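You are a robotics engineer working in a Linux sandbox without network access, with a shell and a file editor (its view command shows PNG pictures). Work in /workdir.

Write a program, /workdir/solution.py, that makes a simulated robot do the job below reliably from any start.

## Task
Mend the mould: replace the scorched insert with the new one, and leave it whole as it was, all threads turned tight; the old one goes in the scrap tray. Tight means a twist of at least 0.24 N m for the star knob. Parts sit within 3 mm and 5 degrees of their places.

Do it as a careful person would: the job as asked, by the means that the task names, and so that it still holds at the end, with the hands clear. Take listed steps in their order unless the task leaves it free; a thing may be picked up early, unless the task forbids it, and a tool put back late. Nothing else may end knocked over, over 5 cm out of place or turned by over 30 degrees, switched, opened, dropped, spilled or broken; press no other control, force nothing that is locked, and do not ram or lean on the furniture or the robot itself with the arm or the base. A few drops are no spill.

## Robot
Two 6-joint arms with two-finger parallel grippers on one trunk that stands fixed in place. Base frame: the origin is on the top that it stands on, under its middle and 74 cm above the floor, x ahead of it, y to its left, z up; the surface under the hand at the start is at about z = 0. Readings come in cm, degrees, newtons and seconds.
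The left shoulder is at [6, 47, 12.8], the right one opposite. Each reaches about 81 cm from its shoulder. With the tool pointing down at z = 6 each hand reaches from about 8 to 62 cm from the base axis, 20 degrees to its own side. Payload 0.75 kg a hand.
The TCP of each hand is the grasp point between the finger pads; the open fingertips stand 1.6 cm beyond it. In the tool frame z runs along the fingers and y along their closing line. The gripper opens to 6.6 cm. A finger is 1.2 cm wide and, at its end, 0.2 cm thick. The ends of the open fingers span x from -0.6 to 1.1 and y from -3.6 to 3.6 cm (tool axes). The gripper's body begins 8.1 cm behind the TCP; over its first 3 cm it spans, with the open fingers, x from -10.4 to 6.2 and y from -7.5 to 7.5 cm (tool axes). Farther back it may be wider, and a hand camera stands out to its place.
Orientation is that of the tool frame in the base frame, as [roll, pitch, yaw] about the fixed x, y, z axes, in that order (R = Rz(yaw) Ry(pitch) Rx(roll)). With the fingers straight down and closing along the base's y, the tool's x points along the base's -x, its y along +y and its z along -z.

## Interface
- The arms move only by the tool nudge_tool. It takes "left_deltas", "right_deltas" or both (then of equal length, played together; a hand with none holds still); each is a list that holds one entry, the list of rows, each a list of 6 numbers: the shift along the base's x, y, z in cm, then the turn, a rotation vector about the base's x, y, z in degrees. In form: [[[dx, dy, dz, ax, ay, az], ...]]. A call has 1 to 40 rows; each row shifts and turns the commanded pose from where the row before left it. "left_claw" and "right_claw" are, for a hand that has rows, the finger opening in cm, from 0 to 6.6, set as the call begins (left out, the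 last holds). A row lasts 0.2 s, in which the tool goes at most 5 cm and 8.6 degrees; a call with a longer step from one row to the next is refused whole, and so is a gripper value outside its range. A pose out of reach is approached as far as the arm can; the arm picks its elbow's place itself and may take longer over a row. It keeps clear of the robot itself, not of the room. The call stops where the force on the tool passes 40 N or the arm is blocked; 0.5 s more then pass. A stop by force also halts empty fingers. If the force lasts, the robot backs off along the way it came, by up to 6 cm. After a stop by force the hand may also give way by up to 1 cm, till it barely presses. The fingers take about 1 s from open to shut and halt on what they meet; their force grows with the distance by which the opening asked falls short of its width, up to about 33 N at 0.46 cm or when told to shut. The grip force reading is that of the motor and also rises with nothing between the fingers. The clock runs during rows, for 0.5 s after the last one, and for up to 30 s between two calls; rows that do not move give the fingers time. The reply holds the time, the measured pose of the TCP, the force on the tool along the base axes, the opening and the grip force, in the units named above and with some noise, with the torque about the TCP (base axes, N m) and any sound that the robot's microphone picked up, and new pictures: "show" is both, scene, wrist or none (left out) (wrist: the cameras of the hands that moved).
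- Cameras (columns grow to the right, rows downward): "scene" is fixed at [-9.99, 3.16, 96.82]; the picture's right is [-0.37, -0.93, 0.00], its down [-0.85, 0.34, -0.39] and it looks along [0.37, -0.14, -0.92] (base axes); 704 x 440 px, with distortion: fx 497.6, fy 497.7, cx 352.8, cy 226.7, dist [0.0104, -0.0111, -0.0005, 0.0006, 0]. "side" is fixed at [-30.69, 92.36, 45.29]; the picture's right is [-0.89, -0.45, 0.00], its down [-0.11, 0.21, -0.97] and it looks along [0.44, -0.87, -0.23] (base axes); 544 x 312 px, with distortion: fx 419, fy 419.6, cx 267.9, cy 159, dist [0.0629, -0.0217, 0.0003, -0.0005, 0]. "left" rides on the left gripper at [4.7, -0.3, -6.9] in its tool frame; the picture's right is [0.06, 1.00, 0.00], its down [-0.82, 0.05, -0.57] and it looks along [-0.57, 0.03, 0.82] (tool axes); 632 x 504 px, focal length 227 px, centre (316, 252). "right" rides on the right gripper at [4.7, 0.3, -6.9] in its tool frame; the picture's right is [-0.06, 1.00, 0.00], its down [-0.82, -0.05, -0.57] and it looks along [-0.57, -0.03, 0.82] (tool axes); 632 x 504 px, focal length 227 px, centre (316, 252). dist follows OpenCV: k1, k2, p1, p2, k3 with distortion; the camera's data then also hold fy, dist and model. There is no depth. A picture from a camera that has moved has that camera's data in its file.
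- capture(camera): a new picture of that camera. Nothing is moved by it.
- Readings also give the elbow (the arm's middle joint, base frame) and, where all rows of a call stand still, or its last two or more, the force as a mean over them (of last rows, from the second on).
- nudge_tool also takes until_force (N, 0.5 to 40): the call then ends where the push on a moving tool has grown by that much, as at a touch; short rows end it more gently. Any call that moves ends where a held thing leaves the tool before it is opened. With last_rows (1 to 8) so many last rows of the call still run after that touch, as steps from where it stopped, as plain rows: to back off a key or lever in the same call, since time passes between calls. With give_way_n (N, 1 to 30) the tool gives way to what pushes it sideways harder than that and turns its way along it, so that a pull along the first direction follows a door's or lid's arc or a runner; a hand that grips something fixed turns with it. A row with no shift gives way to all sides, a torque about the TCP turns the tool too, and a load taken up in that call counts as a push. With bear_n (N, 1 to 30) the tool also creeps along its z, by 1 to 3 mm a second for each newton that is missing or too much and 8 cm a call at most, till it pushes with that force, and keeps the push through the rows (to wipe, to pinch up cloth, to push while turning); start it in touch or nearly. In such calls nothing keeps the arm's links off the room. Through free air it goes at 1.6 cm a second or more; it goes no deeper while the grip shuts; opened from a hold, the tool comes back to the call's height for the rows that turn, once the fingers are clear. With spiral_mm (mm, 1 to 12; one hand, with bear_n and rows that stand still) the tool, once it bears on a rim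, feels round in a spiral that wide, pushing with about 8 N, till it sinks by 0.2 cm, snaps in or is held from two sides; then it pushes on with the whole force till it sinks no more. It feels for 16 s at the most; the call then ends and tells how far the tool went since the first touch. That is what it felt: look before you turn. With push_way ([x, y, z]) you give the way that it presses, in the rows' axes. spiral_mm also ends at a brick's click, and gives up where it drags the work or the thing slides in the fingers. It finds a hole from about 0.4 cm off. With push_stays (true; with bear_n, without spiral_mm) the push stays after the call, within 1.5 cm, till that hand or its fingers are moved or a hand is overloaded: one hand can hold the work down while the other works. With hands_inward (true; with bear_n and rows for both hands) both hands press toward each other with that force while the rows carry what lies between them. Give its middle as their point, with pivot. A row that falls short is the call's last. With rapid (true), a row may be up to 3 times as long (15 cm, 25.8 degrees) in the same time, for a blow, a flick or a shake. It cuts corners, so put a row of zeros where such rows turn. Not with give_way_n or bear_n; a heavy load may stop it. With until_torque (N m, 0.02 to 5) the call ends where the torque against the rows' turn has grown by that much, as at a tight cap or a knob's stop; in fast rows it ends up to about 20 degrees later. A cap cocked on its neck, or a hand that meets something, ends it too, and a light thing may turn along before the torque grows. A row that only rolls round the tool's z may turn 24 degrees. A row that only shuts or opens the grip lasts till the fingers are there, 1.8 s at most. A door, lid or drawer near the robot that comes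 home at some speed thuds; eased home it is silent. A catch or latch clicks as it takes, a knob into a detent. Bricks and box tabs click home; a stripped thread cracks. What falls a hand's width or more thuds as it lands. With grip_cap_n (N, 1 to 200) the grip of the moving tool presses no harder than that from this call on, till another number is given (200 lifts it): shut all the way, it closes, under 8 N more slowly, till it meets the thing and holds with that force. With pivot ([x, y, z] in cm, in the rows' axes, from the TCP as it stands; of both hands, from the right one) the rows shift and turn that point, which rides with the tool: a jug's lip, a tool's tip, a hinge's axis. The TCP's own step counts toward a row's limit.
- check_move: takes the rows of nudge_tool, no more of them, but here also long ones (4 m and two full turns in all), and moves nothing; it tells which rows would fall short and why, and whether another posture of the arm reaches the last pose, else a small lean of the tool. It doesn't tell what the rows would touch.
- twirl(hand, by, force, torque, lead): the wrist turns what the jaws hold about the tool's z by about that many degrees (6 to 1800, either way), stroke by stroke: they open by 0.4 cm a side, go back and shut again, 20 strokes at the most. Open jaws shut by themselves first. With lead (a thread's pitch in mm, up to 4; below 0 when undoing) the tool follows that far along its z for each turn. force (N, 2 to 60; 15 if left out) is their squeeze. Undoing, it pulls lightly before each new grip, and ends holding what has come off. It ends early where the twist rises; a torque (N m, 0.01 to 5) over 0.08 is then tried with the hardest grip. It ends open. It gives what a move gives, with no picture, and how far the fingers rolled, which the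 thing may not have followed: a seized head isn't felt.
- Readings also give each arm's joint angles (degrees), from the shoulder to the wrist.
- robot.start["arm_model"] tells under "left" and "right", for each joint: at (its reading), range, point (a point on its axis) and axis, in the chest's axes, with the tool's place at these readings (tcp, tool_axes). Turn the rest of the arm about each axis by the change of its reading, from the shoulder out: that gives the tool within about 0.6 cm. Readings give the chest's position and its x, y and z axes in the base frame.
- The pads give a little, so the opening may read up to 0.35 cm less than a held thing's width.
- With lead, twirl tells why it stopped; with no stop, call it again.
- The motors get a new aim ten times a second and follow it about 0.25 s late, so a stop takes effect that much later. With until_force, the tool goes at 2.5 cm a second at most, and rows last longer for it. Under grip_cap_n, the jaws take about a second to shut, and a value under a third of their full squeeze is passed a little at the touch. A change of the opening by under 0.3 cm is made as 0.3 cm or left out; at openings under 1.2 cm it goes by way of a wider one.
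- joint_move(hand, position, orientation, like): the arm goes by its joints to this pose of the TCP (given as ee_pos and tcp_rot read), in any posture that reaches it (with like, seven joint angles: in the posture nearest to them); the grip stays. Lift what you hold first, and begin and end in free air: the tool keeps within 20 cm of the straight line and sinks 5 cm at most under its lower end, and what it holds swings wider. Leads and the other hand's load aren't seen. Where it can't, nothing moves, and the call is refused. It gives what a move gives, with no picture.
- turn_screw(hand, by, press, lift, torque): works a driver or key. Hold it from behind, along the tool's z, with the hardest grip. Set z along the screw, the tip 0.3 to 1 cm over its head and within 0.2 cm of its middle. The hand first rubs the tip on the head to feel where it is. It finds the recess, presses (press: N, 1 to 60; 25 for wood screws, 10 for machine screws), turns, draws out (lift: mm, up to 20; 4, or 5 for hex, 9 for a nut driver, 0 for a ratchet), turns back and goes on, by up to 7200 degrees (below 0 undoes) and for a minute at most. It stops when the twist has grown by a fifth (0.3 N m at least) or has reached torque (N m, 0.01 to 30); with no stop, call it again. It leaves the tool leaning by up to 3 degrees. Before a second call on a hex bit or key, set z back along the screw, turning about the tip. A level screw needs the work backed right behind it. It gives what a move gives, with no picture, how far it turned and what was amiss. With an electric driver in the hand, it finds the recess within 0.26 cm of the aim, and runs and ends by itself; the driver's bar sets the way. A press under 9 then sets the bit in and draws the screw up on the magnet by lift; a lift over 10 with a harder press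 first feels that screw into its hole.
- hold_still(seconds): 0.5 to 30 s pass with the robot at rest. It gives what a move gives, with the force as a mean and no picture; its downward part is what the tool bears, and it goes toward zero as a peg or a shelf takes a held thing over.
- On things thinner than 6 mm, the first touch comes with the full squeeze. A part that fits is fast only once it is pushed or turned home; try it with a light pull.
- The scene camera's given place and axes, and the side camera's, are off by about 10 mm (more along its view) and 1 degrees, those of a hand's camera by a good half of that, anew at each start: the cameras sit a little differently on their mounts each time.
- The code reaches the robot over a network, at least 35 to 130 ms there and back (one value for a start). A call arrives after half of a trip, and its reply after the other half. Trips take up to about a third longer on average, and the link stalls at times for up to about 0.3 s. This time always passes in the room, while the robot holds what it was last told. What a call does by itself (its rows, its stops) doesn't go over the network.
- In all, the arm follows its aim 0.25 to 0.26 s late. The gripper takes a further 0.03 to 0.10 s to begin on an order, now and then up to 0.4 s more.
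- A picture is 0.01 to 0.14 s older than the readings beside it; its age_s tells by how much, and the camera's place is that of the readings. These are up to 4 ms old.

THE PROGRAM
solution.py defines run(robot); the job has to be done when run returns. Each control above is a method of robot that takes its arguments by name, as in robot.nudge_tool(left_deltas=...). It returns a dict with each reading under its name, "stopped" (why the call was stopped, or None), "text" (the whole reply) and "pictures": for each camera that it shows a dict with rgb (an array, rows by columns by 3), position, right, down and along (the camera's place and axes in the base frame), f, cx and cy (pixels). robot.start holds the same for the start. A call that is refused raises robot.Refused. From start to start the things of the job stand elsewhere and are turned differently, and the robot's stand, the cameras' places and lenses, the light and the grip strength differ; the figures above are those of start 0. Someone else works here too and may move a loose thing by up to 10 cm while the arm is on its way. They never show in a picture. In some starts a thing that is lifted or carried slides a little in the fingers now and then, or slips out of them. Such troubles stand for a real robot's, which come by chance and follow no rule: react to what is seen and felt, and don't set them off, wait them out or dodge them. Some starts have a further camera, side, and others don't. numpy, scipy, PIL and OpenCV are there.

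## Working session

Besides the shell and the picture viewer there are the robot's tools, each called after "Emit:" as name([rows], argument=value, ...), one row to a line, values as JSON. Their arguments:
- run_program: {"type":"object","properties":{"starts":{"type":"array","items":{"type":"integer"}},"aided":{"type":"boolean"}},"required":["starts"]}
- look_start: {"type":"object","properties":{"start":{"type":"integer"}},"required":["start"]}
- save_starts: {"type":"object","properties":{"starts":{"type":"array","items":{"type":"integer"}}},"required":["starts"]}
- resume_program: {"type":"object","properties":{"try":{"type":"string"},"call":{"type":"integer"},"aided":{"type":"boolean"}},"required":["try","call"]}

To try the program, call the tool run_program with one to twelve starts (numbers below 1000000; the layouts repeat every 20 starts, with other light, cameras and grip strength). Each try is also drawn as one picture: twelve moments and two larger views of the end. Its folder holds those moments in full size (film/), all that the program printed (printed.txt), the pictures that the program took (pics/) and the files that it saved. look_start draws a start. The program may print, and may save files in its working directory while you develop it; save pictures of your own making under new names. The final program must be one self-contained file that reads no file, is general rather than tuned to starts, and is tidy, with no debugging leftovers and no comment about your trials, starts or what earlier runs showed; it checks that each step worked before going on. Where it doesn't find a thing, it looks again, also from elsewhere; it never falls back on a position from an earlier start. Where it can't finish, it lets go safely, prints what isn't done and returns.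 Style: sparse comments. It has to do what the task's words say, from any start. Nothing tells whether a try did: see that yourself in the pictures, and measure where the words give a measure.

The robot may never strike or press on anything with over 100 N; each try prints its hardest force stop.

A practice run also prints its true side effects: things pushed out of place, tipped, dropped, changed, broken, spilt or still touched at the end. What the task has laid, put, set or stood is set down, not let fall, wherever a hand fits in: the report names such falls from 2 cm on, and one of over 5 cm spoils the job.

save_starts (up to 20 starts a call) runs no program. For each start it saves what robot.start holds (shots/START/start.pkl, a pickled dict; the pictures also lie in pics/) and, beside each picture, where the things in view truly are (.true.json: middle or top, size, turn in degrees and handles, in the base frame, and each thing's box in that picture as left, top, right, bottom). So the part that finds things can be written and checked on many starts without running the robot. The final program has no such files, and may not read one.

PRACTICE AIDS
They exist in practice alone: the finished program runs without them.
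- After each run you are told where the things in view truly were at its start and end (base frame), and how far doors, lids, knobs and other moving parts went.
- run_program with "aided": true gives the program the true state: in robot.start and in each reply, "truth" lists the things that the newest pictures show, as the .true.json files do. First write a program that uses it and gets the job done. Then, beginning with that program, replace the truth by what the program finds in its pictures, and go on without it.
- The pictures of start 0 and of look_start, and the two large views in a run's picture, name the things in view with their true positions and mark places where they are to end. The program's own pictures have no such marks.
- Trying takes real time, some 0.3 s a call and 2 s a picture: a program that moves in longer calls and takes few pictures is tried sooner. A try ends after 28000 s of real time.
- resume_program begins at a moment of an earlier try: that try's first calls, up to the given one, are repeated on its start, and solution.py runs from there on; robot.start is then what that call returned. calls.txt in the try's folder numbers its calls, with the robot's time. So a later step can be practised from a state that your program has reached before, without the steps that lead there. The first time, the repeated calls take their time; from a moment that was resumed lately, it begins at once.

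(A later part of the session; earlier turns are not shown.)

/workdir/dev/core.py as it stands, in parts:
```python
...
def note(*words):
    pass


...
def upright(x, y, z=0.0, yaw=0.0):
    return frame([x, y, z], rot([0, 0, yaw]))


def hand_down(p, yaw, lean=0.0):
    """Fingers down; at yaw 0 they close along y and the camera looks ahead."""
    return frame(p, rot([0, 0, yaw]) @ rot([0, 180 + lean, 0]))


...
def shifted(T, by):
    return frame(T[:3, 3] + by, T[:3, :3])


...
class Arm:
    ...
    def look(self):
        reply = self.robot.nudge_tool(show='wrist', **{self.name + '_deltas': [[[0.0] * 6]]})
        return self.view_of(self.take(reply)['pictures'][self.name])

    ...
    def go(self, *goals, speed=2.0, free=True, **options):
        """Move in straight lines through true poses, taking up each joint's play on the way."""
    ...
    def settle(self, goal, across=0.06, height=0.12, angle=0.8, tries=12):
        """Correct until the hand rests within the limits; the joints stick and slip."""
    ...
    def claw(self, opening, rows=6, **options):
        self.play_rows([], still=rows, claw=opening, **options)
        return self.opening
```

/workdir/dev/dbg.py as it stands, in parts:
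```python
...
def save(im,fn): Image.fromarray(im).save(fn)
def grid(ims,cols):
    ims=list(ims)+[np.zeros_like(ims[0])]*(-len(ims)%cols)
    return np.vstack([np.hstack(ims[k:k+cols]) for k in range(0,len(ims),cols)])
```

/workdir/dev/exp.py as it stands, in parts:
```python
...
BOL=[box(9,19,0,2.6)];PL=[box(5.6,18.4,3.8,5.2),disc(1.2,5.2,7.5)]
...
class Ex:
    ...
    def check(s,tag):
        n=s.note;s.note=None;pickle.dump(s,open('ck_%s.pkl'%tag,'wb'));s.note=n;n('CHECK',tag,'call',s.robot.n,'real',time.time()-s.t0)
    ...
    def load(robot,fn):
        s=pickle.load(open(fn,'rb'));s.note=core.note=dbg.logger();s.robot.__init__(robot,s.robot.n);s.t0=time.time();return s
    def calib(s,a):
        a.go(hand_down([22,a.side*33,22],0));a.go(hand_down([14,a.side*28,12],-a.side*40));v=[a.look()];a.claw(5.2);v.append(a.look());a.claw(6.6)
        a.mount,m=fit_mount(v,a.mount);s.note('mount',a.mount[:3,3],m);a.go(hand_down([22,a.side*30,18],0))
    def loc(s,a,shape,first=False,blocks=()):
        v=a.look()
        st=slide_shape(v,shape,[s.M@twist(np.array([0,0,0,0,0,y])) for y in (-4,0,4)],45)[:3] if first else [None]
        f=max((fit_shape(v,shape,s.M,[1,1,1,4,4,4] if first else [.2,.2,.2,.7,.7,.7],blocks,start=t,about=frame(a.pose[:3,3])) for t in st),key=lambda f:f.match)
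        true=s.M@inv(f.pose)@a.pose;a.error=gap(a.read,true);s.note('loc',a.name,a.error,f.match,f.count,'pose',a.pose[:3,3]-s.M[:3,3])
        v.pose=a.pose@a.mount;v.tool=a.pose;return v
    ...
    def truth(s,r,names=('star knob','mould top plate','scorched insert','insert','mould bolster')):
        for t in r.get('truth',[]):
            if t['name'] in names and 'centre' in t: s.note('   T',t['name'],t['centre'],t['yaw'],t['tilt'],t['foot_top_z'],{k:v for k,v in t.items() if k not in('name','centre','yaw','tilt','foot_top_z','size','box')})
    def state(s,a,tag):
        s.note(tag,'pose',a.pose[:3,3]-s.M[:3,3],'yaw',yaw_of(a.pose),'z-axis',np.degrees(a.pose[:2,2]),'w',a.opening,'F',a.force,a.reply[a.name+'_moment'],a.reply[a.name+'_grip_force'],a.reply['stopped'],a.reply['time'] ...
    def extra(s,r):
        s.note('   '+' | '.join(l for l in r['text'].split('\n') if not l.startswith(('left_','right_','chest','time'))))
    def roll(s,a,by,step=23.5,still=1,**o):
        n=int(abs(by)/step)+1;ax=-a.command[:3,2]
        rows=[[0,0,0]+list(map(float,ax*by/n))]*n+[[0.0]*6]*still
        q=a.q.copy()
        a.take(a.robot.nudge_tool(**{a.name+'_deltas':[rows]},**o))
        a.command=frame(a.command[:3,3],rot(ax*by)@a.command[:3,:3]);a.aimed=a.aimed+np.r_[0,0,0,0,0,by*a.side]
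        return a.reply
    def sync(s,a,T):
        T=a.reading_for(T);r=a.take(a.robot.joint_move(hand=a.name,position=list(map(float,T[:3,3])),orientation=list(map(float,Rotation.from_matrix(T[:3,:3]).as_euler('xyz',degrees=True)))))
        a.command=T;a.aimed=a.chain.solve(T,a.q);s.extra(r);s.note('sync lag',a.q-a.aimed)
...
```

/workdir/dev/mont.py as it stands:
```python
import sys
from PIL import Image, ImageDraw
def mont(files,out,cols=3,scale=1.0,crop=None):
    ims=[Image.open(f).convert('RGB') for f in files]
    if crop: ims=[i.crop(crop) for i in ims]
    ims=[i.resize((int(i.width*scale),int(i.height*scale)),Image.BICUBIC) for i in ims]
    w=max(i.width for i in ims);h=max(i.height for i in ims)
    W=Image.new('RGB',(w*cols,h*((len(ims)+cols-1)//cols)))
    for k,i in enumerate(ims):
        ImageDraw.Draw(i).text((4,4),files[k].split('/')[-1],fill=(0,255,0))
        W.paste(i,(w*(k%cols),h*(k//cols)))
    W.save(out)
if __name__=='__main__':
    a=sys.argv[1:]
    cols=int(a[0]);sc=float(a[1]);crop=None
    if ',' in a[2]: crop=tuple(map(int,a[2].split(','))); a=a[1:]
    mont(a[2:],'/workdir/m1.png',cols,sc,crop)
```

Emit:
resume_program(try="012_start0", call=563, aided=true)

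```text
start 0: the program ran to its end; ended at 1101 s after 186 calls; force stops 0; side effects: none; picture: runs/013_start0/film.png
truly, at the start (base frame, cm): insert middle [14.7, -15.0, 1.2], turned 101.0 degrees; mould top plate middle [21.0, -1.0, 5.6], turned -90.0 degrees; star knob middle [21.0, 6.4, 6.3], turned -90.0 degrees; star knob middle [21.0, -8.4, 6.3], turned -90.0 degrees; scrap tray top [25.6, -27.3, 0.4], turned -100.0 degrees; leaflet middle [46.4, -2.2, 13.3], turned -102.0 degrees; mould bolster middle [21.0, -1.0, 3.1], turned -90.0 degrees; stock jar middle [56.8, -44.0, 5.5], turned 130.0 degrees; stock jar middle [58.0, -54.0, 5.5], turned 90.0 degrees; scrap tray middle [25.6, -27.3, 1.4], turned -100.0 degrees
truly, at the end (base frame, cm): insert middle [20.9, 3.2, 2.6], turned -90.0 degrees; insert middle [20.9, 0.4, 2.6], turned -90.0 degrees; insert middle [20.9, -2.4, 2.6], turned 90.0 degrees; insert middle [20.9, -5.2, 2.6], turned -90.0 degrees; mould top plate middle [20.8, -0.8, 6.1], turned -90.0 degrees; star knob middle [20.9, 6.4, 6.2], turned -174.0 degrees; star knob middle [14.9, 3.1, 1.4], turned 52.0 degrees; scorched insert middle [25.8, -27.0, 1.6], turned -90.0 degrees; scrap tray top [25.6, -27.3, 0.4], turned -100.0 degrees; mould bolster middle [20.9, -1.0, 3.1], turned -90.0 degrees; scrap tray middle [25.6, -27.3, 1.4], turned -100.0 degrees; leaflet middle [46.4, -2.2, 13.3], turned -102.0 degrees; stock jar middle [56.8, -44.0, 5.5], turned 130.0 degrees
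```

```bash
cd /workdir; cat runs/013_start0/log.txt | grep -v ^settle | sed 's/ None / /; s/z-axis//; s/mould //; s/{}//' | cut -c1-132;  cd runs/013_start0; python3 ../../dev/mont.py 3 2.0 160,100,470,330 v_k0.png v_k1.png v_k2.png v_k3.png v_k4.png v_k5.png
```

```text
loc left [-0.19  0.11  0.04 -0.38  0.3   1.66] 0.52 318 pose [ 0.07 -0.2  13.86]
grip pose [-6.8  21.1   2.33] yaw -7.64  [-0.12  0.2 ] w 3.24 F [ 0.89 -4.97 -1.31] [-0.08, -0.04, -0.02] 17.60 851.20
loc left [-0.13  0.05  0.06  0.05  0.8   1.86] 0.41 211 pose [ 0.09  7.41 10.79]
   T [20.9, 6.3, 9.6] 149.00 1 [8.5, 10.8]
fast [ 0.41  0.3  -0.17  0.13  0.27  0.33] [ 0. -0. -0. -0.  0.  0.]
fast [0.2  0.39 0.1  0.18 0.13 0.1 ] [ 0.  0.  0.  0.  0. -0.]
fast [ 0.06  0.41 -0.25  0.22  0.34 -0.14] [ 0.11 -0.14  0.07 -0.1   0.11  0.01]
fast [ 0.2   0.31  0.11 -0.05  0.06  0.  ] [-0.06 -0.02 -0.14 -0.11  0.05  0.04]
fast [0.23 0.11 0.28 0.32 0.23 0.02] [ 0.03 -0.03  0.15  0.14  0.06  0.05]
fast [0.11 0.1  0.2  0.06 0.38 0.04] [ 0.06 -0.03 -0.11  0.07  0.01 -0.06]
fast [-0.1   0.24  0.13  0.05  0.23 -0.2 ] [-0.    0.12  0.13 -0.04  0.02 -0.05]
slow [ 0.08  0.31 -0.04  0.19  0.35 -0.03] [ 0. -0. -0.  0. -0.  0.]
slow [ 0.16  0.14  0.21  0.06  0.1  -0.  ] [-0.  0.  0. -0.  0. -0.]
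slow [ 0.21 -0.08  0.74  0.17 -0.4   0.18] [-0.05 -0.1  -0.01  0.09 -0.08 -0.13]
slow [ 0.06  0.13  0.54  0.13 -0.14 -0.11] [-0.03 -0.09 -0.12  0.02 -0.06  0.05]
slow [ 0.2   0.25  0.35  0.   -0.15  0.08] [-0.09  0.13 -0.04 -0.12  0.04  0.13]
slow [ 0.14  0.15  0.28  0.14 -0.06 -0.01] [-0.02  0.14 -0.   -0.02  0.04  0.15]
slow [ 0.06  0.25  0.13  0.04  0.14 -0.25] [ 0.13 -0.01  0.08 -0.    0.01  0.09]
lin [ 0.3   0.29  0.01 -0.11  0.28  0.09] [-0.  0.  0.  0. -0.  0.]
lin [ 0.23  0.33  0.17 -0.05  0.17  0.2 ] [ 0.  0. -0.  0.  0.  0.]
lin [ 0.2   0.28  0.35 -0.09 -0.01 -0.07] [-0.11  0.14  0.12  0.1  -0.01 -0.08]
lin [ 0.21  0.27  0.27 -0.04 -0.05  0.05] [ 0.09  0.13 -0.07  0.01 -0.02  0.13]
lin [ 0.19  0.35  0.35 -0.06 -0.08 -0.27] [-0.14  0.07  0.03 -0.14  0.07 -0.15]
lin [ 0.23  0.38  0.1  -0.16  0.13  0.09] [ 0.08  0.    0.13 -0.13  0.1  -0.13]
lin [ 0.36  0.49 -0.01 -0.15  0.19  0.09] [-0.05 -0.02  0.14  0.02 -0.07 -0.08]
loc left [-0.1   0.03  0.07  0.16  0.8   1.96] 0.43 189 pose [0.05 7.43 8.9 ]
   T [20.9, 6.3, 7.7] 149.00 0 [6.6, 8.9]
CHECK knobover call 623 real 68.14
down pose [0.07 7.34 8.83] yaw 60.26  [ 0.08 -0.13] w 3.24 F [ 2.47 -6.    0.33] [0.09, 0.13, 0.02] 17.50 919.20
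down pose [0.03 7.41 8.71] yaw 60.26  [ 0.08 -0.13] w 3.24 F [ 2.72 -5.41  0.28] [0.13, 0.1, -0.01] 17.40 920.40
down pose [0.02 7.42 8.55] yaw 60.26  [ 0.11 -0.27] w 3.24 F [ 2.25 -5.09  1.15] [0.16, 0.1, 0.01] 17.40 921.60
down pose [0.01 7.42 8.43] yaw 60.16  [ 0.24 -0.46] w 3.24 F [ 1.83 -4.73  1.11] [0.15, 0.1, 0.0] 17.50 922.90
down pose [0.04 7.46 8.29] yaw 60.16  [ 0.32 -0.5 ] w 3.28 F [ 2.17 -3.53  4.45] [0.16, 0.2, -0.01] 18.10 924.10
down pose [0.03 7.47 8.28] yaw 60.27  [ 0.45 -0.69] w 3.24 F [ 1.79 -2.65 10.28] [0.29, 0.21, -0.01] 16.40 925.30
   T [20.9, 6.4, 7.1] 149.00 0 [5.9, 8.2]
turned pose [-0.08  7.41  8.14] yaw -179.55  [ 0.21 -1.65] w 3.24 F [-0.03  0.24 -1.66] [0.02, -0.05, 0.07] 17.70 929.60
   T [20.9, 6.4, 7.0] -91.00 0 [5.9, 8.2]
   T [20.9, 6.4, 7.0] -91.00 0 [5.9, 8.2]
turned pose [-0.1   7.44  8.06] yaw -179.55  [ 0.11 -1.65] w 3.00 F [0.02 0.62 0.  ] [-0.21, 0.01, 0.03] 17.90 941.20
   T [20.9, 6.4, 6.9] 25.00 0 [5.8, 8.1]
   T [20.9, 6.4, 6.9] 25.00 0 [5.8, 8.1]
turned pose [-0.18  7.41  8.05] yaw -179.64  [-0.19 -1.65] w 3.00 F [-0.74 -0.39  0.4 ] [0.06, -0.05, 0.01] 17.60 952.50
   T [20.9, 6.4, 6.8] 157.00 0 [5.7, 8.0]
   T [20.9, 6.4, 6.8] 157.00 0 [5.7, 8.0]
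turned pose [-0.1   7.4   7.96] yaw -179.84  [ 0.   -1.66] w 3.04 F [-0.48  0.48  0.  ] [-0.03, -0.08, -0.01] 17.10 963.80
   T [20.9, 6.4, 6.8] -71.00 0 [5.6, 7.9]
turned pose [-0.14  7.43  7.85] yaw -179.45  [ 0.11 -1.65] w 3.20 F [-0.58  0.87 -0.05] [-0.08, 0.01, 0.07] 18.20 974.10
   T [20.9, 6.4, 6.7] 54.00 0 [5.5, 7.8]
turned pose [-0.12  7.43  7.82] yaw -179.65  [ 0.11 -1.75] w 3.20 F [-0.41  0.62  1.1 ] [-0.01, -0.12, 0.03] 18.60 984.50
   T [20.9, 6.4, 6.6] 174.00 0 [5.5, 7.8]
turned pose [-0.09  7.42  7.78] yaw -179.64  [ 0.01 -1.65] w 3.00 F [ 0.83 -2.5   4.96] [0.43, 0.03, 0.03] 18.30 994.80
   T [20.9, 6.4, 6.5] -67.00 0 [5.4, 7.7]
turned pose [-0.11  7.42  7.56] yaw -179.64  [ 0.01 -1.65] w 3.00 F [-1.01  1.66 -0.22] [-0.14, -0.07, -0.01] 17.50 1005.10
   T [20.9, 6.4, 6.4] 68.00 0 [5.3, 7.6]
t0 pose [0.02 7.49 7.77] yaw 48.37  [ 0.47 -0.99] w 3.20 F [0.02 3.45 0.93] [0.08, 0.13, 0.05] 20.00 1013.50
t1 pose [0.03 7.48 7.76] yaw 36.65  [ 0.69 -0.86] w 3.20 F [ 1.1  -0.11  1.26] [0.14, 0.09, 0.06] 19.40 1014.70
t2 pose [0.04 7.46 7.76] yaw 24.65  [ 0.68 -0.94] w 3.20 F [1.23 0.78 3.74] [-0.06, 0.05, 0.03] 19.60 1015.90
t3 pose [0.05 7.43 7.75] yaw 12.54  [ 0.79 -1.04] w 3.20 F [0.95 0.22 5.05] [-0.11, -0.01, 0.04] 19.40 1017.10
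t4 pose [0.06 7.41 7.74] yaw 0.44  [ 0.81 -1.15] w 3.20 F [ 1.9  -2.91  9.07] [-0.01, 0.06, 0.06] 19.90 1018.30
t5 pose [0.05 7.39 7.74] yaw -11.36  [ 0.98 -1.13] w 3.20 F [ 1.63 -2.11  4.06] [0.14, 0.16, 0.05] 19.70 1019.60
t6 pose [0.04 7.38 7.72] yaw -23.56  [ 0.88 -1.25] w 3.20 F [ 1.61 -2.42  4.84] [0.13, 0.11, 0.07] 19.70 1020.80
t7 pose [0.03 7.37 7.71] yaw -35.65  [ 0.97 -1.5 ] w 3.20 F [ 1.3  -4.26  6.82] [0.11, 0.07, 0.03] 19.90 1022.00
t8 pose [0.01 7.35 7.7 ] yaw -47.54  [ 0.96 -1.63] w 3.20 F [ 1.08 -2.96  2.74] [0.13, 0.13, 0.0] 19.40 1023.20
t9 pose [0.   7.35 7.69] yaw -59.92  [ 0.92 -1.63] w 3.20 F [ 1.63 -5.23  7.31] [0.23, 0.03, 0.07] 19.20 1024.50
t10 pose [-0.02  7.35  7.69] yaw -71.81  [ 0.86 -1.73] w 3.20 F [ 1.66 -3.74  5.85] [0.23, 0.01, 0.01] 18.50 1025.70
t11 pose [-0.04  7.35  7.68] yaw -83.60  [ 0.72 -1.8 ] w 3.20 F [ 0.89 -1.47  2.3 ] [-0.05, 0.0, 0.04] 18.90 1026.90
t12 pose [-0.06  7.36  7.66] yaw -95.79  [ 0.69 -1.92] w 3.20 F [ 1.1  -4.25  5.17] [0.08, -0.09, 0.05] 18.90 1028.10
t13 pose [-0.06  7.38  7.65] yaw -107.59  [ 0.55 -1.86] w 3.16 F [ 0.7  -3.83  2.74] [0.03, 0.17, 0.05] 18.60 1029.30
t14 pose [-0.06  7.41  7.63] yaw -119.59  [ 0.52 -1.99] w 3.12 F [ 1.66 -3.58  5.54] [-0.1, 0.03, 0.07] 17.30 1030.60
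t15 pose [0.05 7.5  7.62] yaw -131.60  [ 0.52 -1.83] w 3.04 F [ 1.61 -0.3   0.09] [0.03, 0.13, 0.02] 18.20 1032.30
t16 pose [0.09 7.51 7.61] yaw -143.51  [ 0.38 -1.97] w 3.04 F [ 1.68 -1.73  0.16] [0.13, 0.13, 0.05] 18.00 1033.50
t17 pose [0.1  7.49 7.61] yaw -155.62  [ 0.28 -2.  ] w 3.04 F [ 1.77 -2.11 -0.05] [0.17, 0.25, 0.09] 17.20 1034.70
t18 pose [0.1  7.46 7.6 ] yaw -167.54  [ 0.28 -1.97] w 3.04 F [ 1.5  -1.6   0.38] [0.31, 0.19, 0.09] 17.40 1035.90
t19 pose [0.07 7.43 7.6 ] yaw -179.26  [ 0.32 -2.04] w 3.04 F [ 1.65 -1.83  0.1 ] [-0.06, 0.07, 0.09] 17.50 1037.20
   T [20.9, 6.4, 6.4] -160.00 0 [5.2, 7.5]
t0 pose [0.07 7.56 7.73] yaw 48.36  [ 0.61 -0.98] w 3.20 F [0.6  2.15 1.7 ] [0.15, 0.18, 0.02] 19.10 1045.40
t1 pose [0.12 7.55 7.73] yaw 36.36  [ 0.67 -1.01] w 3.20 F [0.53 2.47 1.6 ] [0.24, 0.12, 0.06] 19.50 1046.70
t2 pose [0.14 7.51 7.73] yaw 24.45  [ 0.76 -1.12] w 3.20 F [1.57 0.66 0.59] [0.12, 0.14, 0.05] 19.20 1047.90
t3 pose [0.14 7.48 7.72] yaw 12.44  [ 0.71 -1.16] w 3.20 F [0.87 0.7  0.69] [0.29, 0.24, 0.11] 19.50 1049.10
t4 pose [0.14 7.44 7.72] yaw 0.43  [ 1.11 -1.14] w 3.20 F [ 1.99 -2.29  3.71] [0.22, 0.06, 0.05] 19.10 1050.30
t5 pose [0.13 7.38 7.72] yaw -11.57  [ 1.13 -1.38] w 3.20 F [ 2.45 -3.98  5.8 ] [0.32, 0.02, 0.06] 19.00 1051.50
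t6 pose [0.12 7.34 7.72] yaw -23.46  [ 1.12 -1.45] w 3.20 F [ 2.18 -4.52  2.62] [0.03, 0.1, 0.08] 19.10 1052.80
t7 pose [0.11 7.33 7.7 ] yaw -35.55  [ 1.06 -1.55] w 3.20 F [ 2.31 -4.91  5.  ] [0.22, 0.09, 0.11] 19.10 1054.00
t8 pose [0.07 7.31 7.69] yaw -47.54  [ 0.96 -1.63] w 3.20 F [ 2.29 -6.18  2.75] [0.1, 0.14, 0.09] 19.10 1055.30
t9 pose [0.04 7.27 7.68] yaw -59.72  [ 0.89 -1.76] w 3.16 F [ 1.81 -5.88  7.25] [0.17, 0.08, 0.06] 18.90 1056.50
t10 pose [0.   7.27 7.66] yaw -71.61  [ 0.9  -1.82] w 3.16 F [ 1.47 -5.78  7.63] [0.2, 0.03, 0.07] 18.90 1057.70
t11 pose [-0.04  7.27  7.67] yaw -83.79  [ 0.82 -1.89] w 3.16 F [ 1.92 -5.88  7.95] [0.18, 0.06, 0.06] 18.80 1059.00
t12 pose [-0.07  7.29  7.65] yaw -95.59  [ 0.71 -1.82] w 3.16 F [ 1.05 -5.03  7.41] [0.11, 0.09, 0.06] 17.70 1060.20
t13 pose [-0.09  7.29  7.59] yaw -108.09  [ 0.5  -1.97] w 3.12 F [ 0.39 -2.86  4.57] [0.02, 0.07, -0.05] 19.30 1061.90
t14 pose [-0.1   7.34  7.58] yaw -119.79  [ 0.42 -1.94] w 3.00 F [ 0.53 -3.22  2.68] [0.08, 0.09, 0.04] 19.40 1063.60
t15 pose [-0.12  7.38  7.59] yaw -131.70  [ 0.38 -1.99] w 3.00 F [ 0.55 -2.28  2.62] [-0.06, 0.19, 0.06] 19.50 1064.80
t16 pose [-0.13  7.4   7.59] yaw -143.81  [ 0.23 -1.95] w 3.00 F [-0.49  0.84  0.5 ] [-0.06, 0.01, 0.08] 19.50 1066.10
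t17 pose [-0.14  7.41  7.58] yaw -155.32  [ 0.11 -1.86] w 3.00 F [-0.04 -0.31  0.62] [-0.02, 0.12, 0.13] 19.10 1067.30
t18 pose [-0.13  7.41  7.55] yaw -167.73  [ 0.03 -1.82] w 3.00 F [-1.16  0.95  0.08] [0.04, -0.01, 0.07] 18.80 1068.50
t19 pose [-0.13  7.42  7.54] yaw -179.64  [ 0.01 -1.75] w 3.00 F [-1.17  1.93  0.25] [0.06, 0.08, 0.09] 19.50 1069.70
   T [20.9, 6.4, 6.3] -23.00 0 [5.1, 7.4]
t0 pose [-0.01  7.52  7.62] yaw 48.37  [ 0.62 -1.12] w 3.20 F [0.94 0.04 0.91] [0.2, 0.16, 0.04] 18.90 1078.20
t1 pose [0.01 7.5  7.61] yaw 36.36  [ 0.64 -1.15] w 3.20 F [0.31 0.19 0.2 ] [0.28, 0.19, 0.09] 19.10 1079.40
t2 pose [0.02 7.48 7.61] yaw 24.55  [ 0.67 -1.16] w 3.20 F [ 1.39 -1.27  1.49] [0.29, 0.22, 0.12] 18.70 1080.60
t3 pose [0.06 7.46 7.6 ] yaw 12.24  [ 0.83 -1.24] w 3.20 F [ 0.99 -1.94  2.68] [0.21, 0.13, 0.05] 19.00 1081.80
t4 pose [0.06 7.44 7.6 ] yaw 0.64  [ 0.81 -1.24] w 3.20 F [ 1.02 -1.25  1.29] [0.26, 0.09, 0.1] 19.30 1083.00
t5 pose [0.06 7.41 7.6 ] yaw -11.47  [ 0.94 -1.33] w 3.20 F [ 0.82 -1.81  3.63] [0.14, 0.07, 0.12] 18.70 1084.30
t6 pose [0.03 7.39 7.6 ] yaw -23.46  [ 0.94 -1.38] w 3.20 F [ 0.99 -3.56  3.47] [0.13, 0.07, 0.07] 18.30 1085.50
t7 pose [0.02 7.38 7.55] yaw -35.75  [ 1.03 -1.42] w 3.08 F [ 1.23 -3.06  5.71] [0.23, 0.03, 0.09] 18.20 1087.20
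t8 pose [0.01 7.37 7.5 ] yaw -47.74  [ 0.82 -1.49] w 3.00 F [ 0.58 -2.87  4.48] [0.27, -0.04, 0.05] 18.60 1089.00
t9 pose [-0.01  7.37  7.5 ] yaw -59.13  [ 0.75 -1.49] w 3.00 F [ 0.72 -2.3   4.89] [0.06, 0.33, 0.15] 18.90 1090.20
t10 pose [-0.02  7.37  7.49] yaw -71.31  [ 0.78 -1.75] w 3.00 F [ 1.85 -5.2   8.21] [0.15, 0.21, 0.12] 18.40 1091.50
t11 pose [-0.04  7.38  7.47] yaw -83.50  [ 0.71 -1.7 ] w 3.00 F [ 0.95 -2.39  1.99] [-0.01, 0.05, 0.14] 18.20 1092.70
t12 pose [-0.07  7.41  7.46] yaw -95.59  [ 0.61 -1.81] w 3.00 F [ 0.85 -3.31  6.49] [0.33, 0.22, 0.09] 18.40 1093.90
t13 pose [-0.08  7.42  7.45] yaw -107.09  [ 0.54 -1.95] w 3.00 F [ 0.93 -4.84  7.15] [0.16, 0.04, 0.3] 18.70 1095.20
t14 pose [-0.02  7.53  7.41] yaw -118.30  [ 0.43 -1.77] w 3.16 F [ 0.72 -1.35  4.9 ] [0.1, 0.08, 0.44] 20.10 1096.90
   T [20.9, 6.4, 6.2] -174.00 0 [5.1, 7.4]
open pose [-0.04  7.58  7.34] yaw -120.20  [ 0.42 -1.73] w 4.36 F [ 0.84 -1.63  1.31] [0.15, 0.12, 0.02] 0.10 1099.70
   T [20.9, 6.4, 6.2] -174.00 0 [5.1, 7.4]
   T bolster [20.9, -1.0, 3.1] -90.00 0 [0.0, 6.1] 
CHECK tight call 749 real 279.88
```

View /workdir/m1.png

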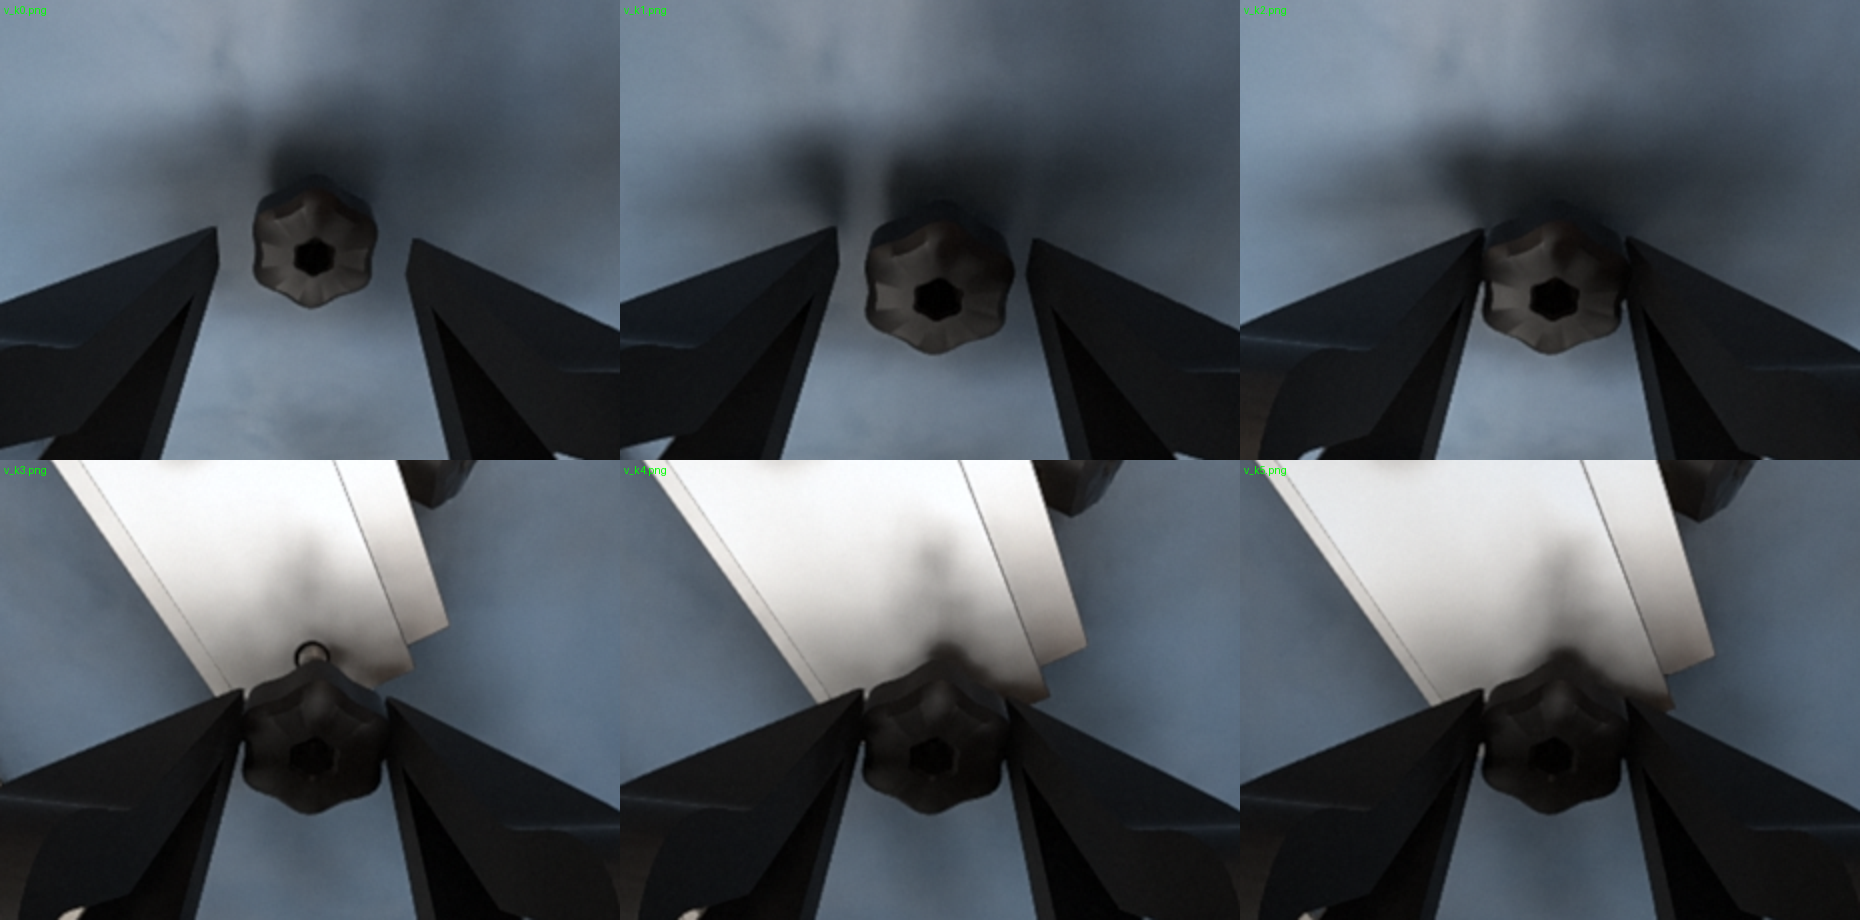

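```bash
cd /workdir; cat > solution.py <<'EOF'
import sys;sys.path.insert(0,'/workdir/dev')
from exp import *
def run(robot):
    c=[t['centre'] for t in robot.start['truth'] if t['name']=='mould top plate'][0]
    E=Ex(robot,upright(c[0],c[1]));M=E.M[:3,3]
    for a in (E.L,E.R): E.calib(a);E.sync(a,a.pose)
    def at(a,yaw):
        k=M+[0,7.4*a.side,0];y=-60*a.side
        a.go(hand_down(k+[0,0,13],y));E.loc(a,BOL+PL,True)
        a.settle(hand_down(k+[0,0,9.5],y),.1,.2);E.loc(a,BOL+PL);a.claw(4.4,rows=1)
        a.settle(hand_down(k+[0,0,7.6],y),.1,.2);E.roll(a,yaw-y);a.claw(0,rows=1);E.state(a,'grip')
    def away(a):
        a.claw(4.4,rows=1);a.look();E.truth(a.reply,['star knob','mould top plate','mould bolster']);E.roll(a,-a.q[5]*a.side);a.go(shifted(a.pose,[0,0,6]),hand_down([20,a.side*28,16],-60*a.side))
    def steps(a,d,n,lim):
        out=[]
        for i in range(n):
            r=E.roll(a,d,still=1);m=r[a.name+'_moment'][2];out.append('%.1f:%.2f'%(a.q[5]*a.side,m))
            if 'sound' in r['text'] or 'crack' in r['text']: E.extra(r)
            if abs(m)>lim: break
        E.note(a.name,d,' '.join(out));E.state(a,'end')
    L,R=E.L,E.R
    at(L,-220);steps(L,2,10,9);E.roll(L,280);away(L)
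    at(R,-80);steps(R,2,10,9);E.roll(R,100);E.roll(R,-100);steps(R,-2,10,.45);R.claw(4.4,rows=1);E.roll(R,240);R.claw(0,rows=1);steps(R,-4,40,.42);away(R)
    at(L,80);steps(L,-10,28,.42);steps(L,-3,10,.42);away(L)
    at(R,60);steps(R,2,12,9);steps(R,-3,30,.42);E.check('x')
    steps(R,-3,30,2);away(R)
EOF
```

```text
(no output)
```

Emit:
run_program(starts=[1], aided=true)

```text
start 1: the program ran to its end; ended at 287 s after 231 calls; force stops 4, the hardest at 43 N; side effects: none; picture: runs/014_start1/film.png
truly, at the start (base frame, cm): insert middle [19.8, -20.0, 1.2], turned 106.0 degrees; mould top plate middle [21.0, -6.0, 5.6], turned -90.0 degrees; star knob middle [21.0, 1.4, 6.3], turned -90.0 degrees; star knob middle [21.0, -13.4, 6.3], turned -90.0 degrees; scrap tray top [25.5, -34.6, 0.4], turned 9.0 degrees; stock box middle [56.5, 44.6, 7.5], turned -92.0 degrees; stock box middle [56.5, 45.0, 2.5], turned -85.0 degrees; scrap tray middle [25.5, -34.6, 1.4], turned 9.0 degrees; stock jar middle [56.8, -49.0, 5.5], turned 130.0 degrees; stock jar middle [58.0, -59.0, 5.5], turned 90.0 degrees
truly, at the end (base frame, cm): insert middle [19.8, -20.0, 1.2], turned 106.0 degrees; mould top plate middle [21.0, -6.0, 5.7], turned -90.0 degrees; star knob middle [21.0, 1.4, 6.5], turned -54.0 degrees; star knob middle [21.0, -13.4, 6.3], turned -168.0 degrees; scrap tray top [25.5, -34.6, 0.4], turned 9.0 degrees; scrap tray middle [25.5, -34.6, 1.4], turned 9.0 degrees; mould bolster middle [21.0, -6.0, 3.1], turned -90.0 degrees; leaflet middle [41.9, -1.4, 13.3], turned -95.0 degrees; stock box middle [56.5, 44.6, 7.5], turned -92.0 degrees; stock box middle [56.5, 45.0, 2.5], turned -85.0 degrees; stock jar middle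 [56.8, -49.0, 5.5], turned 130.0 degrees
```

```bash
cd /workdir; cat runs/014_start1/log.txt | grep -v ^settle | sed 's/ None / /; s/z-axis//; s/mould //; s/{}//' | cut -c1-520
```

```text
mount [ 4.75 -0.63 -6.38] 0.45
   
sync lag [ 0.    0.06 -0.05 -0.07  0.06  0.11]
mount [ 4.23  0.06 -6.7 ] 0.56
   
sync lag [ 0.01  0.02 -0.01  0.   -0.    0.21]
loc left [-0.01 -0.06  0.25 -1.76  2.28 -0.83] 0.33 362 pose [ 0.04  7.38 12.06]
loc left [-0.08 -0.06  0.24 -1.52  2.18 -0.8 ] 0.30 345 pose [-0.04  7.32  9.55]
grip pose [0.31 7.34 7.86] yaw 140.53  [ 0.31 -0.2 ] w 3.17 F [ 0.65  0.51 -0.68] [0.25, -0.1, 0.1] 33.10 47.90
left 2 -145.0:-0.25 -142.9:-0.20 -140.6:-0.16 -138.4:-0.17 -136.5:-0.16 -134.4:-0.13 -132.1:-0.08 -129.9:-0.07 -128.3:-0.08 -126.0:-0.12
end pose [0.33 7.39 7.86] yaw 159.94  [ 0.31 -0.18] w 3.17 F [ 2.3 -0.9  0.8] [0.23, -0.15, -0.12] 32.80 58.20
   T top plate [21.0, -6.0, 5.7] -90.00 0 [3.8, 7.5] 
   T star knob [21.0, 1.4, 6.4] -153.00 0 [5.3, 7.6] 
   T star knob [21.0, -13.4, 6.3] -90.00 0 [5.2, 7.5] 
   T bolster [21.0, -6.0, 3.1] -90.00 0 [0.0, 6.1] 
loc right [-0.08 -0.82  0.38 -0.28  5.29 -5.13] 0.42 332 pose [ 0.17 -8.08 12.4 ]
loc right [-0.01 -1.02  0.17 -0.39  4.74 -5.84] 0.37 346 pose [ 0.01 -7.57  9.24]
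grip pose [-0.04 -7.45  7.28] yaw -80.01  [-0.1  -0.04] w 3.13 F [-0.09  0.72  3.74] [-0.06, -0.09, 0.01] 33.30 83.80
right 2 -143.4:-0.09 -141.4:-0.07 -139.5:-0.05 -137.6:-0.10 -135.5:-0.09 -133.2:-0.04 -131.3:-0.06 -129.3:-0.08 -127.5:-0.06 -125.3:-0.06
end pose [-0.05 -7.46  7.28] yaw -60.27  [-0.24  0.01] w 3.13 F [-0.6 -3.3  4.5] [0.15, -0.17, -0.06] 33.30 94.20
right -2 -126.7:0.11 -128.6:0.07 -130.7:0.10 -132.8:0.10 -134.4:0.08 -136.5:0.13 -138.5:0.05 -140.5:0.11 -142.8:0.05 -144.4:0.10
end pose [-0.04 -7.45  7.28] yaw -79.21  [-0.19 -0.09] w 3.13 F [0.  0.2 2. ] [0.12, 0.01, 0.1] 33.20 108.20
right -4 91.5:0.09 87.5:0.16 83.9:0.18 79.9:0.20 75.9:0.22 72.6:0.34 68.2:0.32 64.9:0.44
end pose [ 0.03 -7.54  7.21] yaw 130.38  [ 0.12 -0.33] w 2.97 F [-1.4 -3.2  0.8] [0.13, -0.18, 0.44] 32.60 121.80
   T top plate [21.0, -6.0, 5.7] -90.00 0 [3.8, 7.6] 
   T star knob [21.0, 1.4, 6.4] -153.00 0 [5.3, 7.6] 
   T star knob [21.0, -13.4, 6.3] -117.00 0 [5.2, 7.5] 
   T bolster [21.0, -6.0, 3.1] -90.00 0 [0.0, 6.1] 
loc left [-1.22 -0.14 -0.4  -1.23 -5.27 -0.66] 0.38 268 pose [-1.27  7.25 11.14]
loc left [-1.3  -0.24 -0.36 -1.28 -6.02 -0.26] 0.26 306 pose [-0.08  7.26  9.44]
stopped stopped in row 2 (left hand): the force on the tool passed its limit at 43 N (the readings are from after the stop); the commanded pose is now the measured one
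stopped stopped in row 2 (left hand): the force on the tool passed its limit at 40 N (the readings are from after the stop); the commanded pose is now the measured one
stopped stopped in row 2 (left hand): the force on the tool passed its limit at 43 N (the readings are from after the stop); the commanded pose is now the measured one
stopped stopped in row 3 (left hand): the force on the tool passed its limit at 42 N (the readings are from after the stop); the commanded pose is now the measured one
grip pose [-0.01  7.34  8.8 ] yaw 79.90  [0.59 1.3 ] w 0.00 F [-3.59  9.28 -1.84] [-0.19, -0.05, 0.02] 26.00 153.60
left -10 138.5:0.02 128.1:0.03 118.6:0.01 108.5:0.02 98.5:0.00 88.8:0.01 78.6:0.00 68.2:0.05 58.0:-0.01 48.2:0.03 37.8:0.02 27.8:0.02 17.4:-0.01 7.6:0.03 -2.5:0.03 -12.8:0.00 -22.7:0.06 -32.7:0.06 -43.1:0.02 -53.3:0.05 -63.3:0.02 -73.1:0.04 -82.9:0.04 -92.9:0.03 -103.1:0.03 -113.0:0.01 -123.1:0.00 -133.0:0.04
end pose [0.01 7.39 8.8 ] yaw 160.31  [-1.47  0.64] w 0.00 F [-2.9  6.  -0.2] [-0.01, 0.0, 0.04] 25.60 182.90
left -3 -135.9:0.03 -139.1:0.02 -142.1:0.03 -144.9:0.05 -147.9:0.06 -150.4:0.02 -153.7:0.08 -156.6:0.03 -159.3:-0.01 -162.4:0.04
end pose [0.08 7.36 8.7 ] yaw 130.49  [-0.88  1.11] w 0.00 F [-2.6  5.   0.2] [-0.06, -0.02, 0.04] 25.90 193.30
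   T top plate [21.0, -6.0, 5.7] -90.00 0 [3.8, 7.6] 
   T star knob [21.0, 1.4, 6.5] -129.00 0 [5.3, 7.6] 
   T star knob [21.0, -13.4, 6.3] -117.00 0 [5.2, 7.5] 
   T bolster [21.0, -6.0, 3.1] -90.00 0 [0.0, 6.1] 
loc right [-0.1  -0.92  0.25 -0.48  4.85 -5.39] 0.46 253 pose [ 0.06 -7.47 12.43]
loc right [-0.07 -0.98  0.17 -0.52  4.26 -5.85] 0.39 305 pose [-0.04 -7.41  9.38]
grip pose [ 0.03 -7.33  7.68] yaw 59.88  [-0.14  0.07] w 3.20 F [ 1.88  3.21 -3.16] [-0.01, 0.26, 0.03] 32.90 215.40
right 2 -3.4:-0.17 -1.6:-0.11 -0.1:-0.21 2.5:-0.12 4.5:-0.16 6.5:-0.09 8.6:-0.15 10.9:-0.05 12.8:0.01 14.6:-0.04 16.6:-0.09 18.8:-0.07
end pose [-0.04 -7.34  7.69] yaw 83.53  [ 0.07 -0.09] w 3.20 F [ 0.   1.5 -3.7] [-0.07, 0.02, -0.07] 32.80 227.90
right -3 16.4:0.11 14.0:0.17 11.0:0.16 8.3:0.21 5.5:0.24 2.5:0.24 -0.8:0.23 -3.5:0.27 -6.1:0.33 -9.4:0.30 -12.5:0.23 -15.6:0.22 -18.2:0.28 -21.8:0.18 -24.8:0.22 -27.9:0.09 -30.6:0.21 -32.7:0.34 -35.6:0.37 -37.8:0.44
end pose [ 0.1  -7.41  7.75] yaw 26.39  [0.01 0.27] w 2.99 F [ 2.   3.6 -0.2] [-0.34, -0.3, 0.44] 33.30 248.80
CHECK x call 197 real 256.37
right -3 -40.6:0.50 -43.8:0.56 -46.5:0.56 -49.4:0.53 -52.2:0.65 -54.5:0.81 -57.5:0.80 -60.3:0.86 -63.6:0.78 -67.0:0.78 -69.9:0.78 -73.3:0.77 -76.2:0.75 -79.2:0.66 -82.0:0.69 -85.7:0.67 -88.4:0.61 -92.7:0.45 -94.3:0.64 -96.6:0.80 -101.9:0.32 -104.4:0.42 -107.3:0.48 -110.4:0.43 -113.1:0.48 -116.1:0.50 -120.0:0.36 -122.9:0.40 -126.2:0.35 -127.2:0.82
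end pose [-0.52 -6.89  7.78] yaw -62.23  [0.41 1.95] w 2.95 F [-0.7  7.  -4.7] [-0.11, 0.14, 0.82] 33.40 280.10
   T top plate [21.0, -6.0, 5.7] -90.00 1 [3.8, 7.6] 
   T star knob [21.0, 1.4, 6.5] -54.00 0 [5.3, 7.6] 
   T star knob [21.0, -13.4, 6.3] -168.00 0 [5.2, 7.5] 
   T bolster [21.0, -6.0, 3.1] -90.00 0 [0.0, 6.1] 
```

```bash
cd /workdir; cat > dev/lay.py <<'EOF'
import json,glob,sys
sys.path.insert(0,'/workdir/dev')
import numpy as np,cv2,dbg
def truth(s):
    T={}
    for f in glob.glob(f'/workdir/shots/{s}/pics/*.true.json')+glob.glob(f'/workdir/shots/{(s+20)%40}/pics/*.true.json'):
        for t in json.load(open(f))['things']:
            if 'centre' in t: T.setdefault((t['name'],round(t['centre'][1]/3) if t['name'] in('star knob','stock jar') else 0),t)
    return T
if __name__=='__main__':
    ims=[];k=3.6
    px=lambda P:np.c_[(55-P[:,1])*k,(62-P[:,0])*k].astype(np.int32)
    for s in range(20):
        im=np.full((250,396,3),255,np.uint8)
        for c,r in(((0,0),4.5),((6,47),10),((6,-47),10)): cv2.circle(im,tuple(map(int,px(np.array([c]))[0])),int(r*k),(0,0,0),1)
        for (n,_),t in truth(s).items():
            a=np.radians(t['yaw']);R=np.array([[np.cos(a),-np.sin(a)],[np.sin(a),np.cos(a)]])
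            P=(np.array([[-1,-1],[1,-1],[1,1],[-1,1]])*np.array(t['size'][:2])/2)@R.T+t['centre'][:2]
            cv2.polylines(im,[px(P)],True,{'insert':(200,140,0),'scrap tray':(255,0,0),'leaflet':(0,150,0)}.get(n,(0,0,255)),2 if n=='insert' else 1,cv2.LINE_AA)
        cv2.putText(im,str(s),(3,14),0,.5,(0,0,0));ims.append(im)
    dbg.save(dbg.grid(ims,4),'/workdir/m2.png')
EOF
python3 dev/lay.py; ls runs/014_start1/pics/*left.png; python3 dev/mont.py 2 1.0 $(ls runs/014_start1/pics/*left.png | sed -n '4p;7p')
```

```text
runs/014_start1/pics/000_left.png
runs/014_start1/pics/004_left.png
runs/014_start1/pics/006_left.png
runs/014_start1/pics/023_left.png
runs/014_start1/pics/029_left.png
runs/014_start1/pics/055_left.png
runs/014_start1/pics/117_left.png
runs/014_start1/pics/119_left.png
runs/014_start1/pics/181_left.png
```

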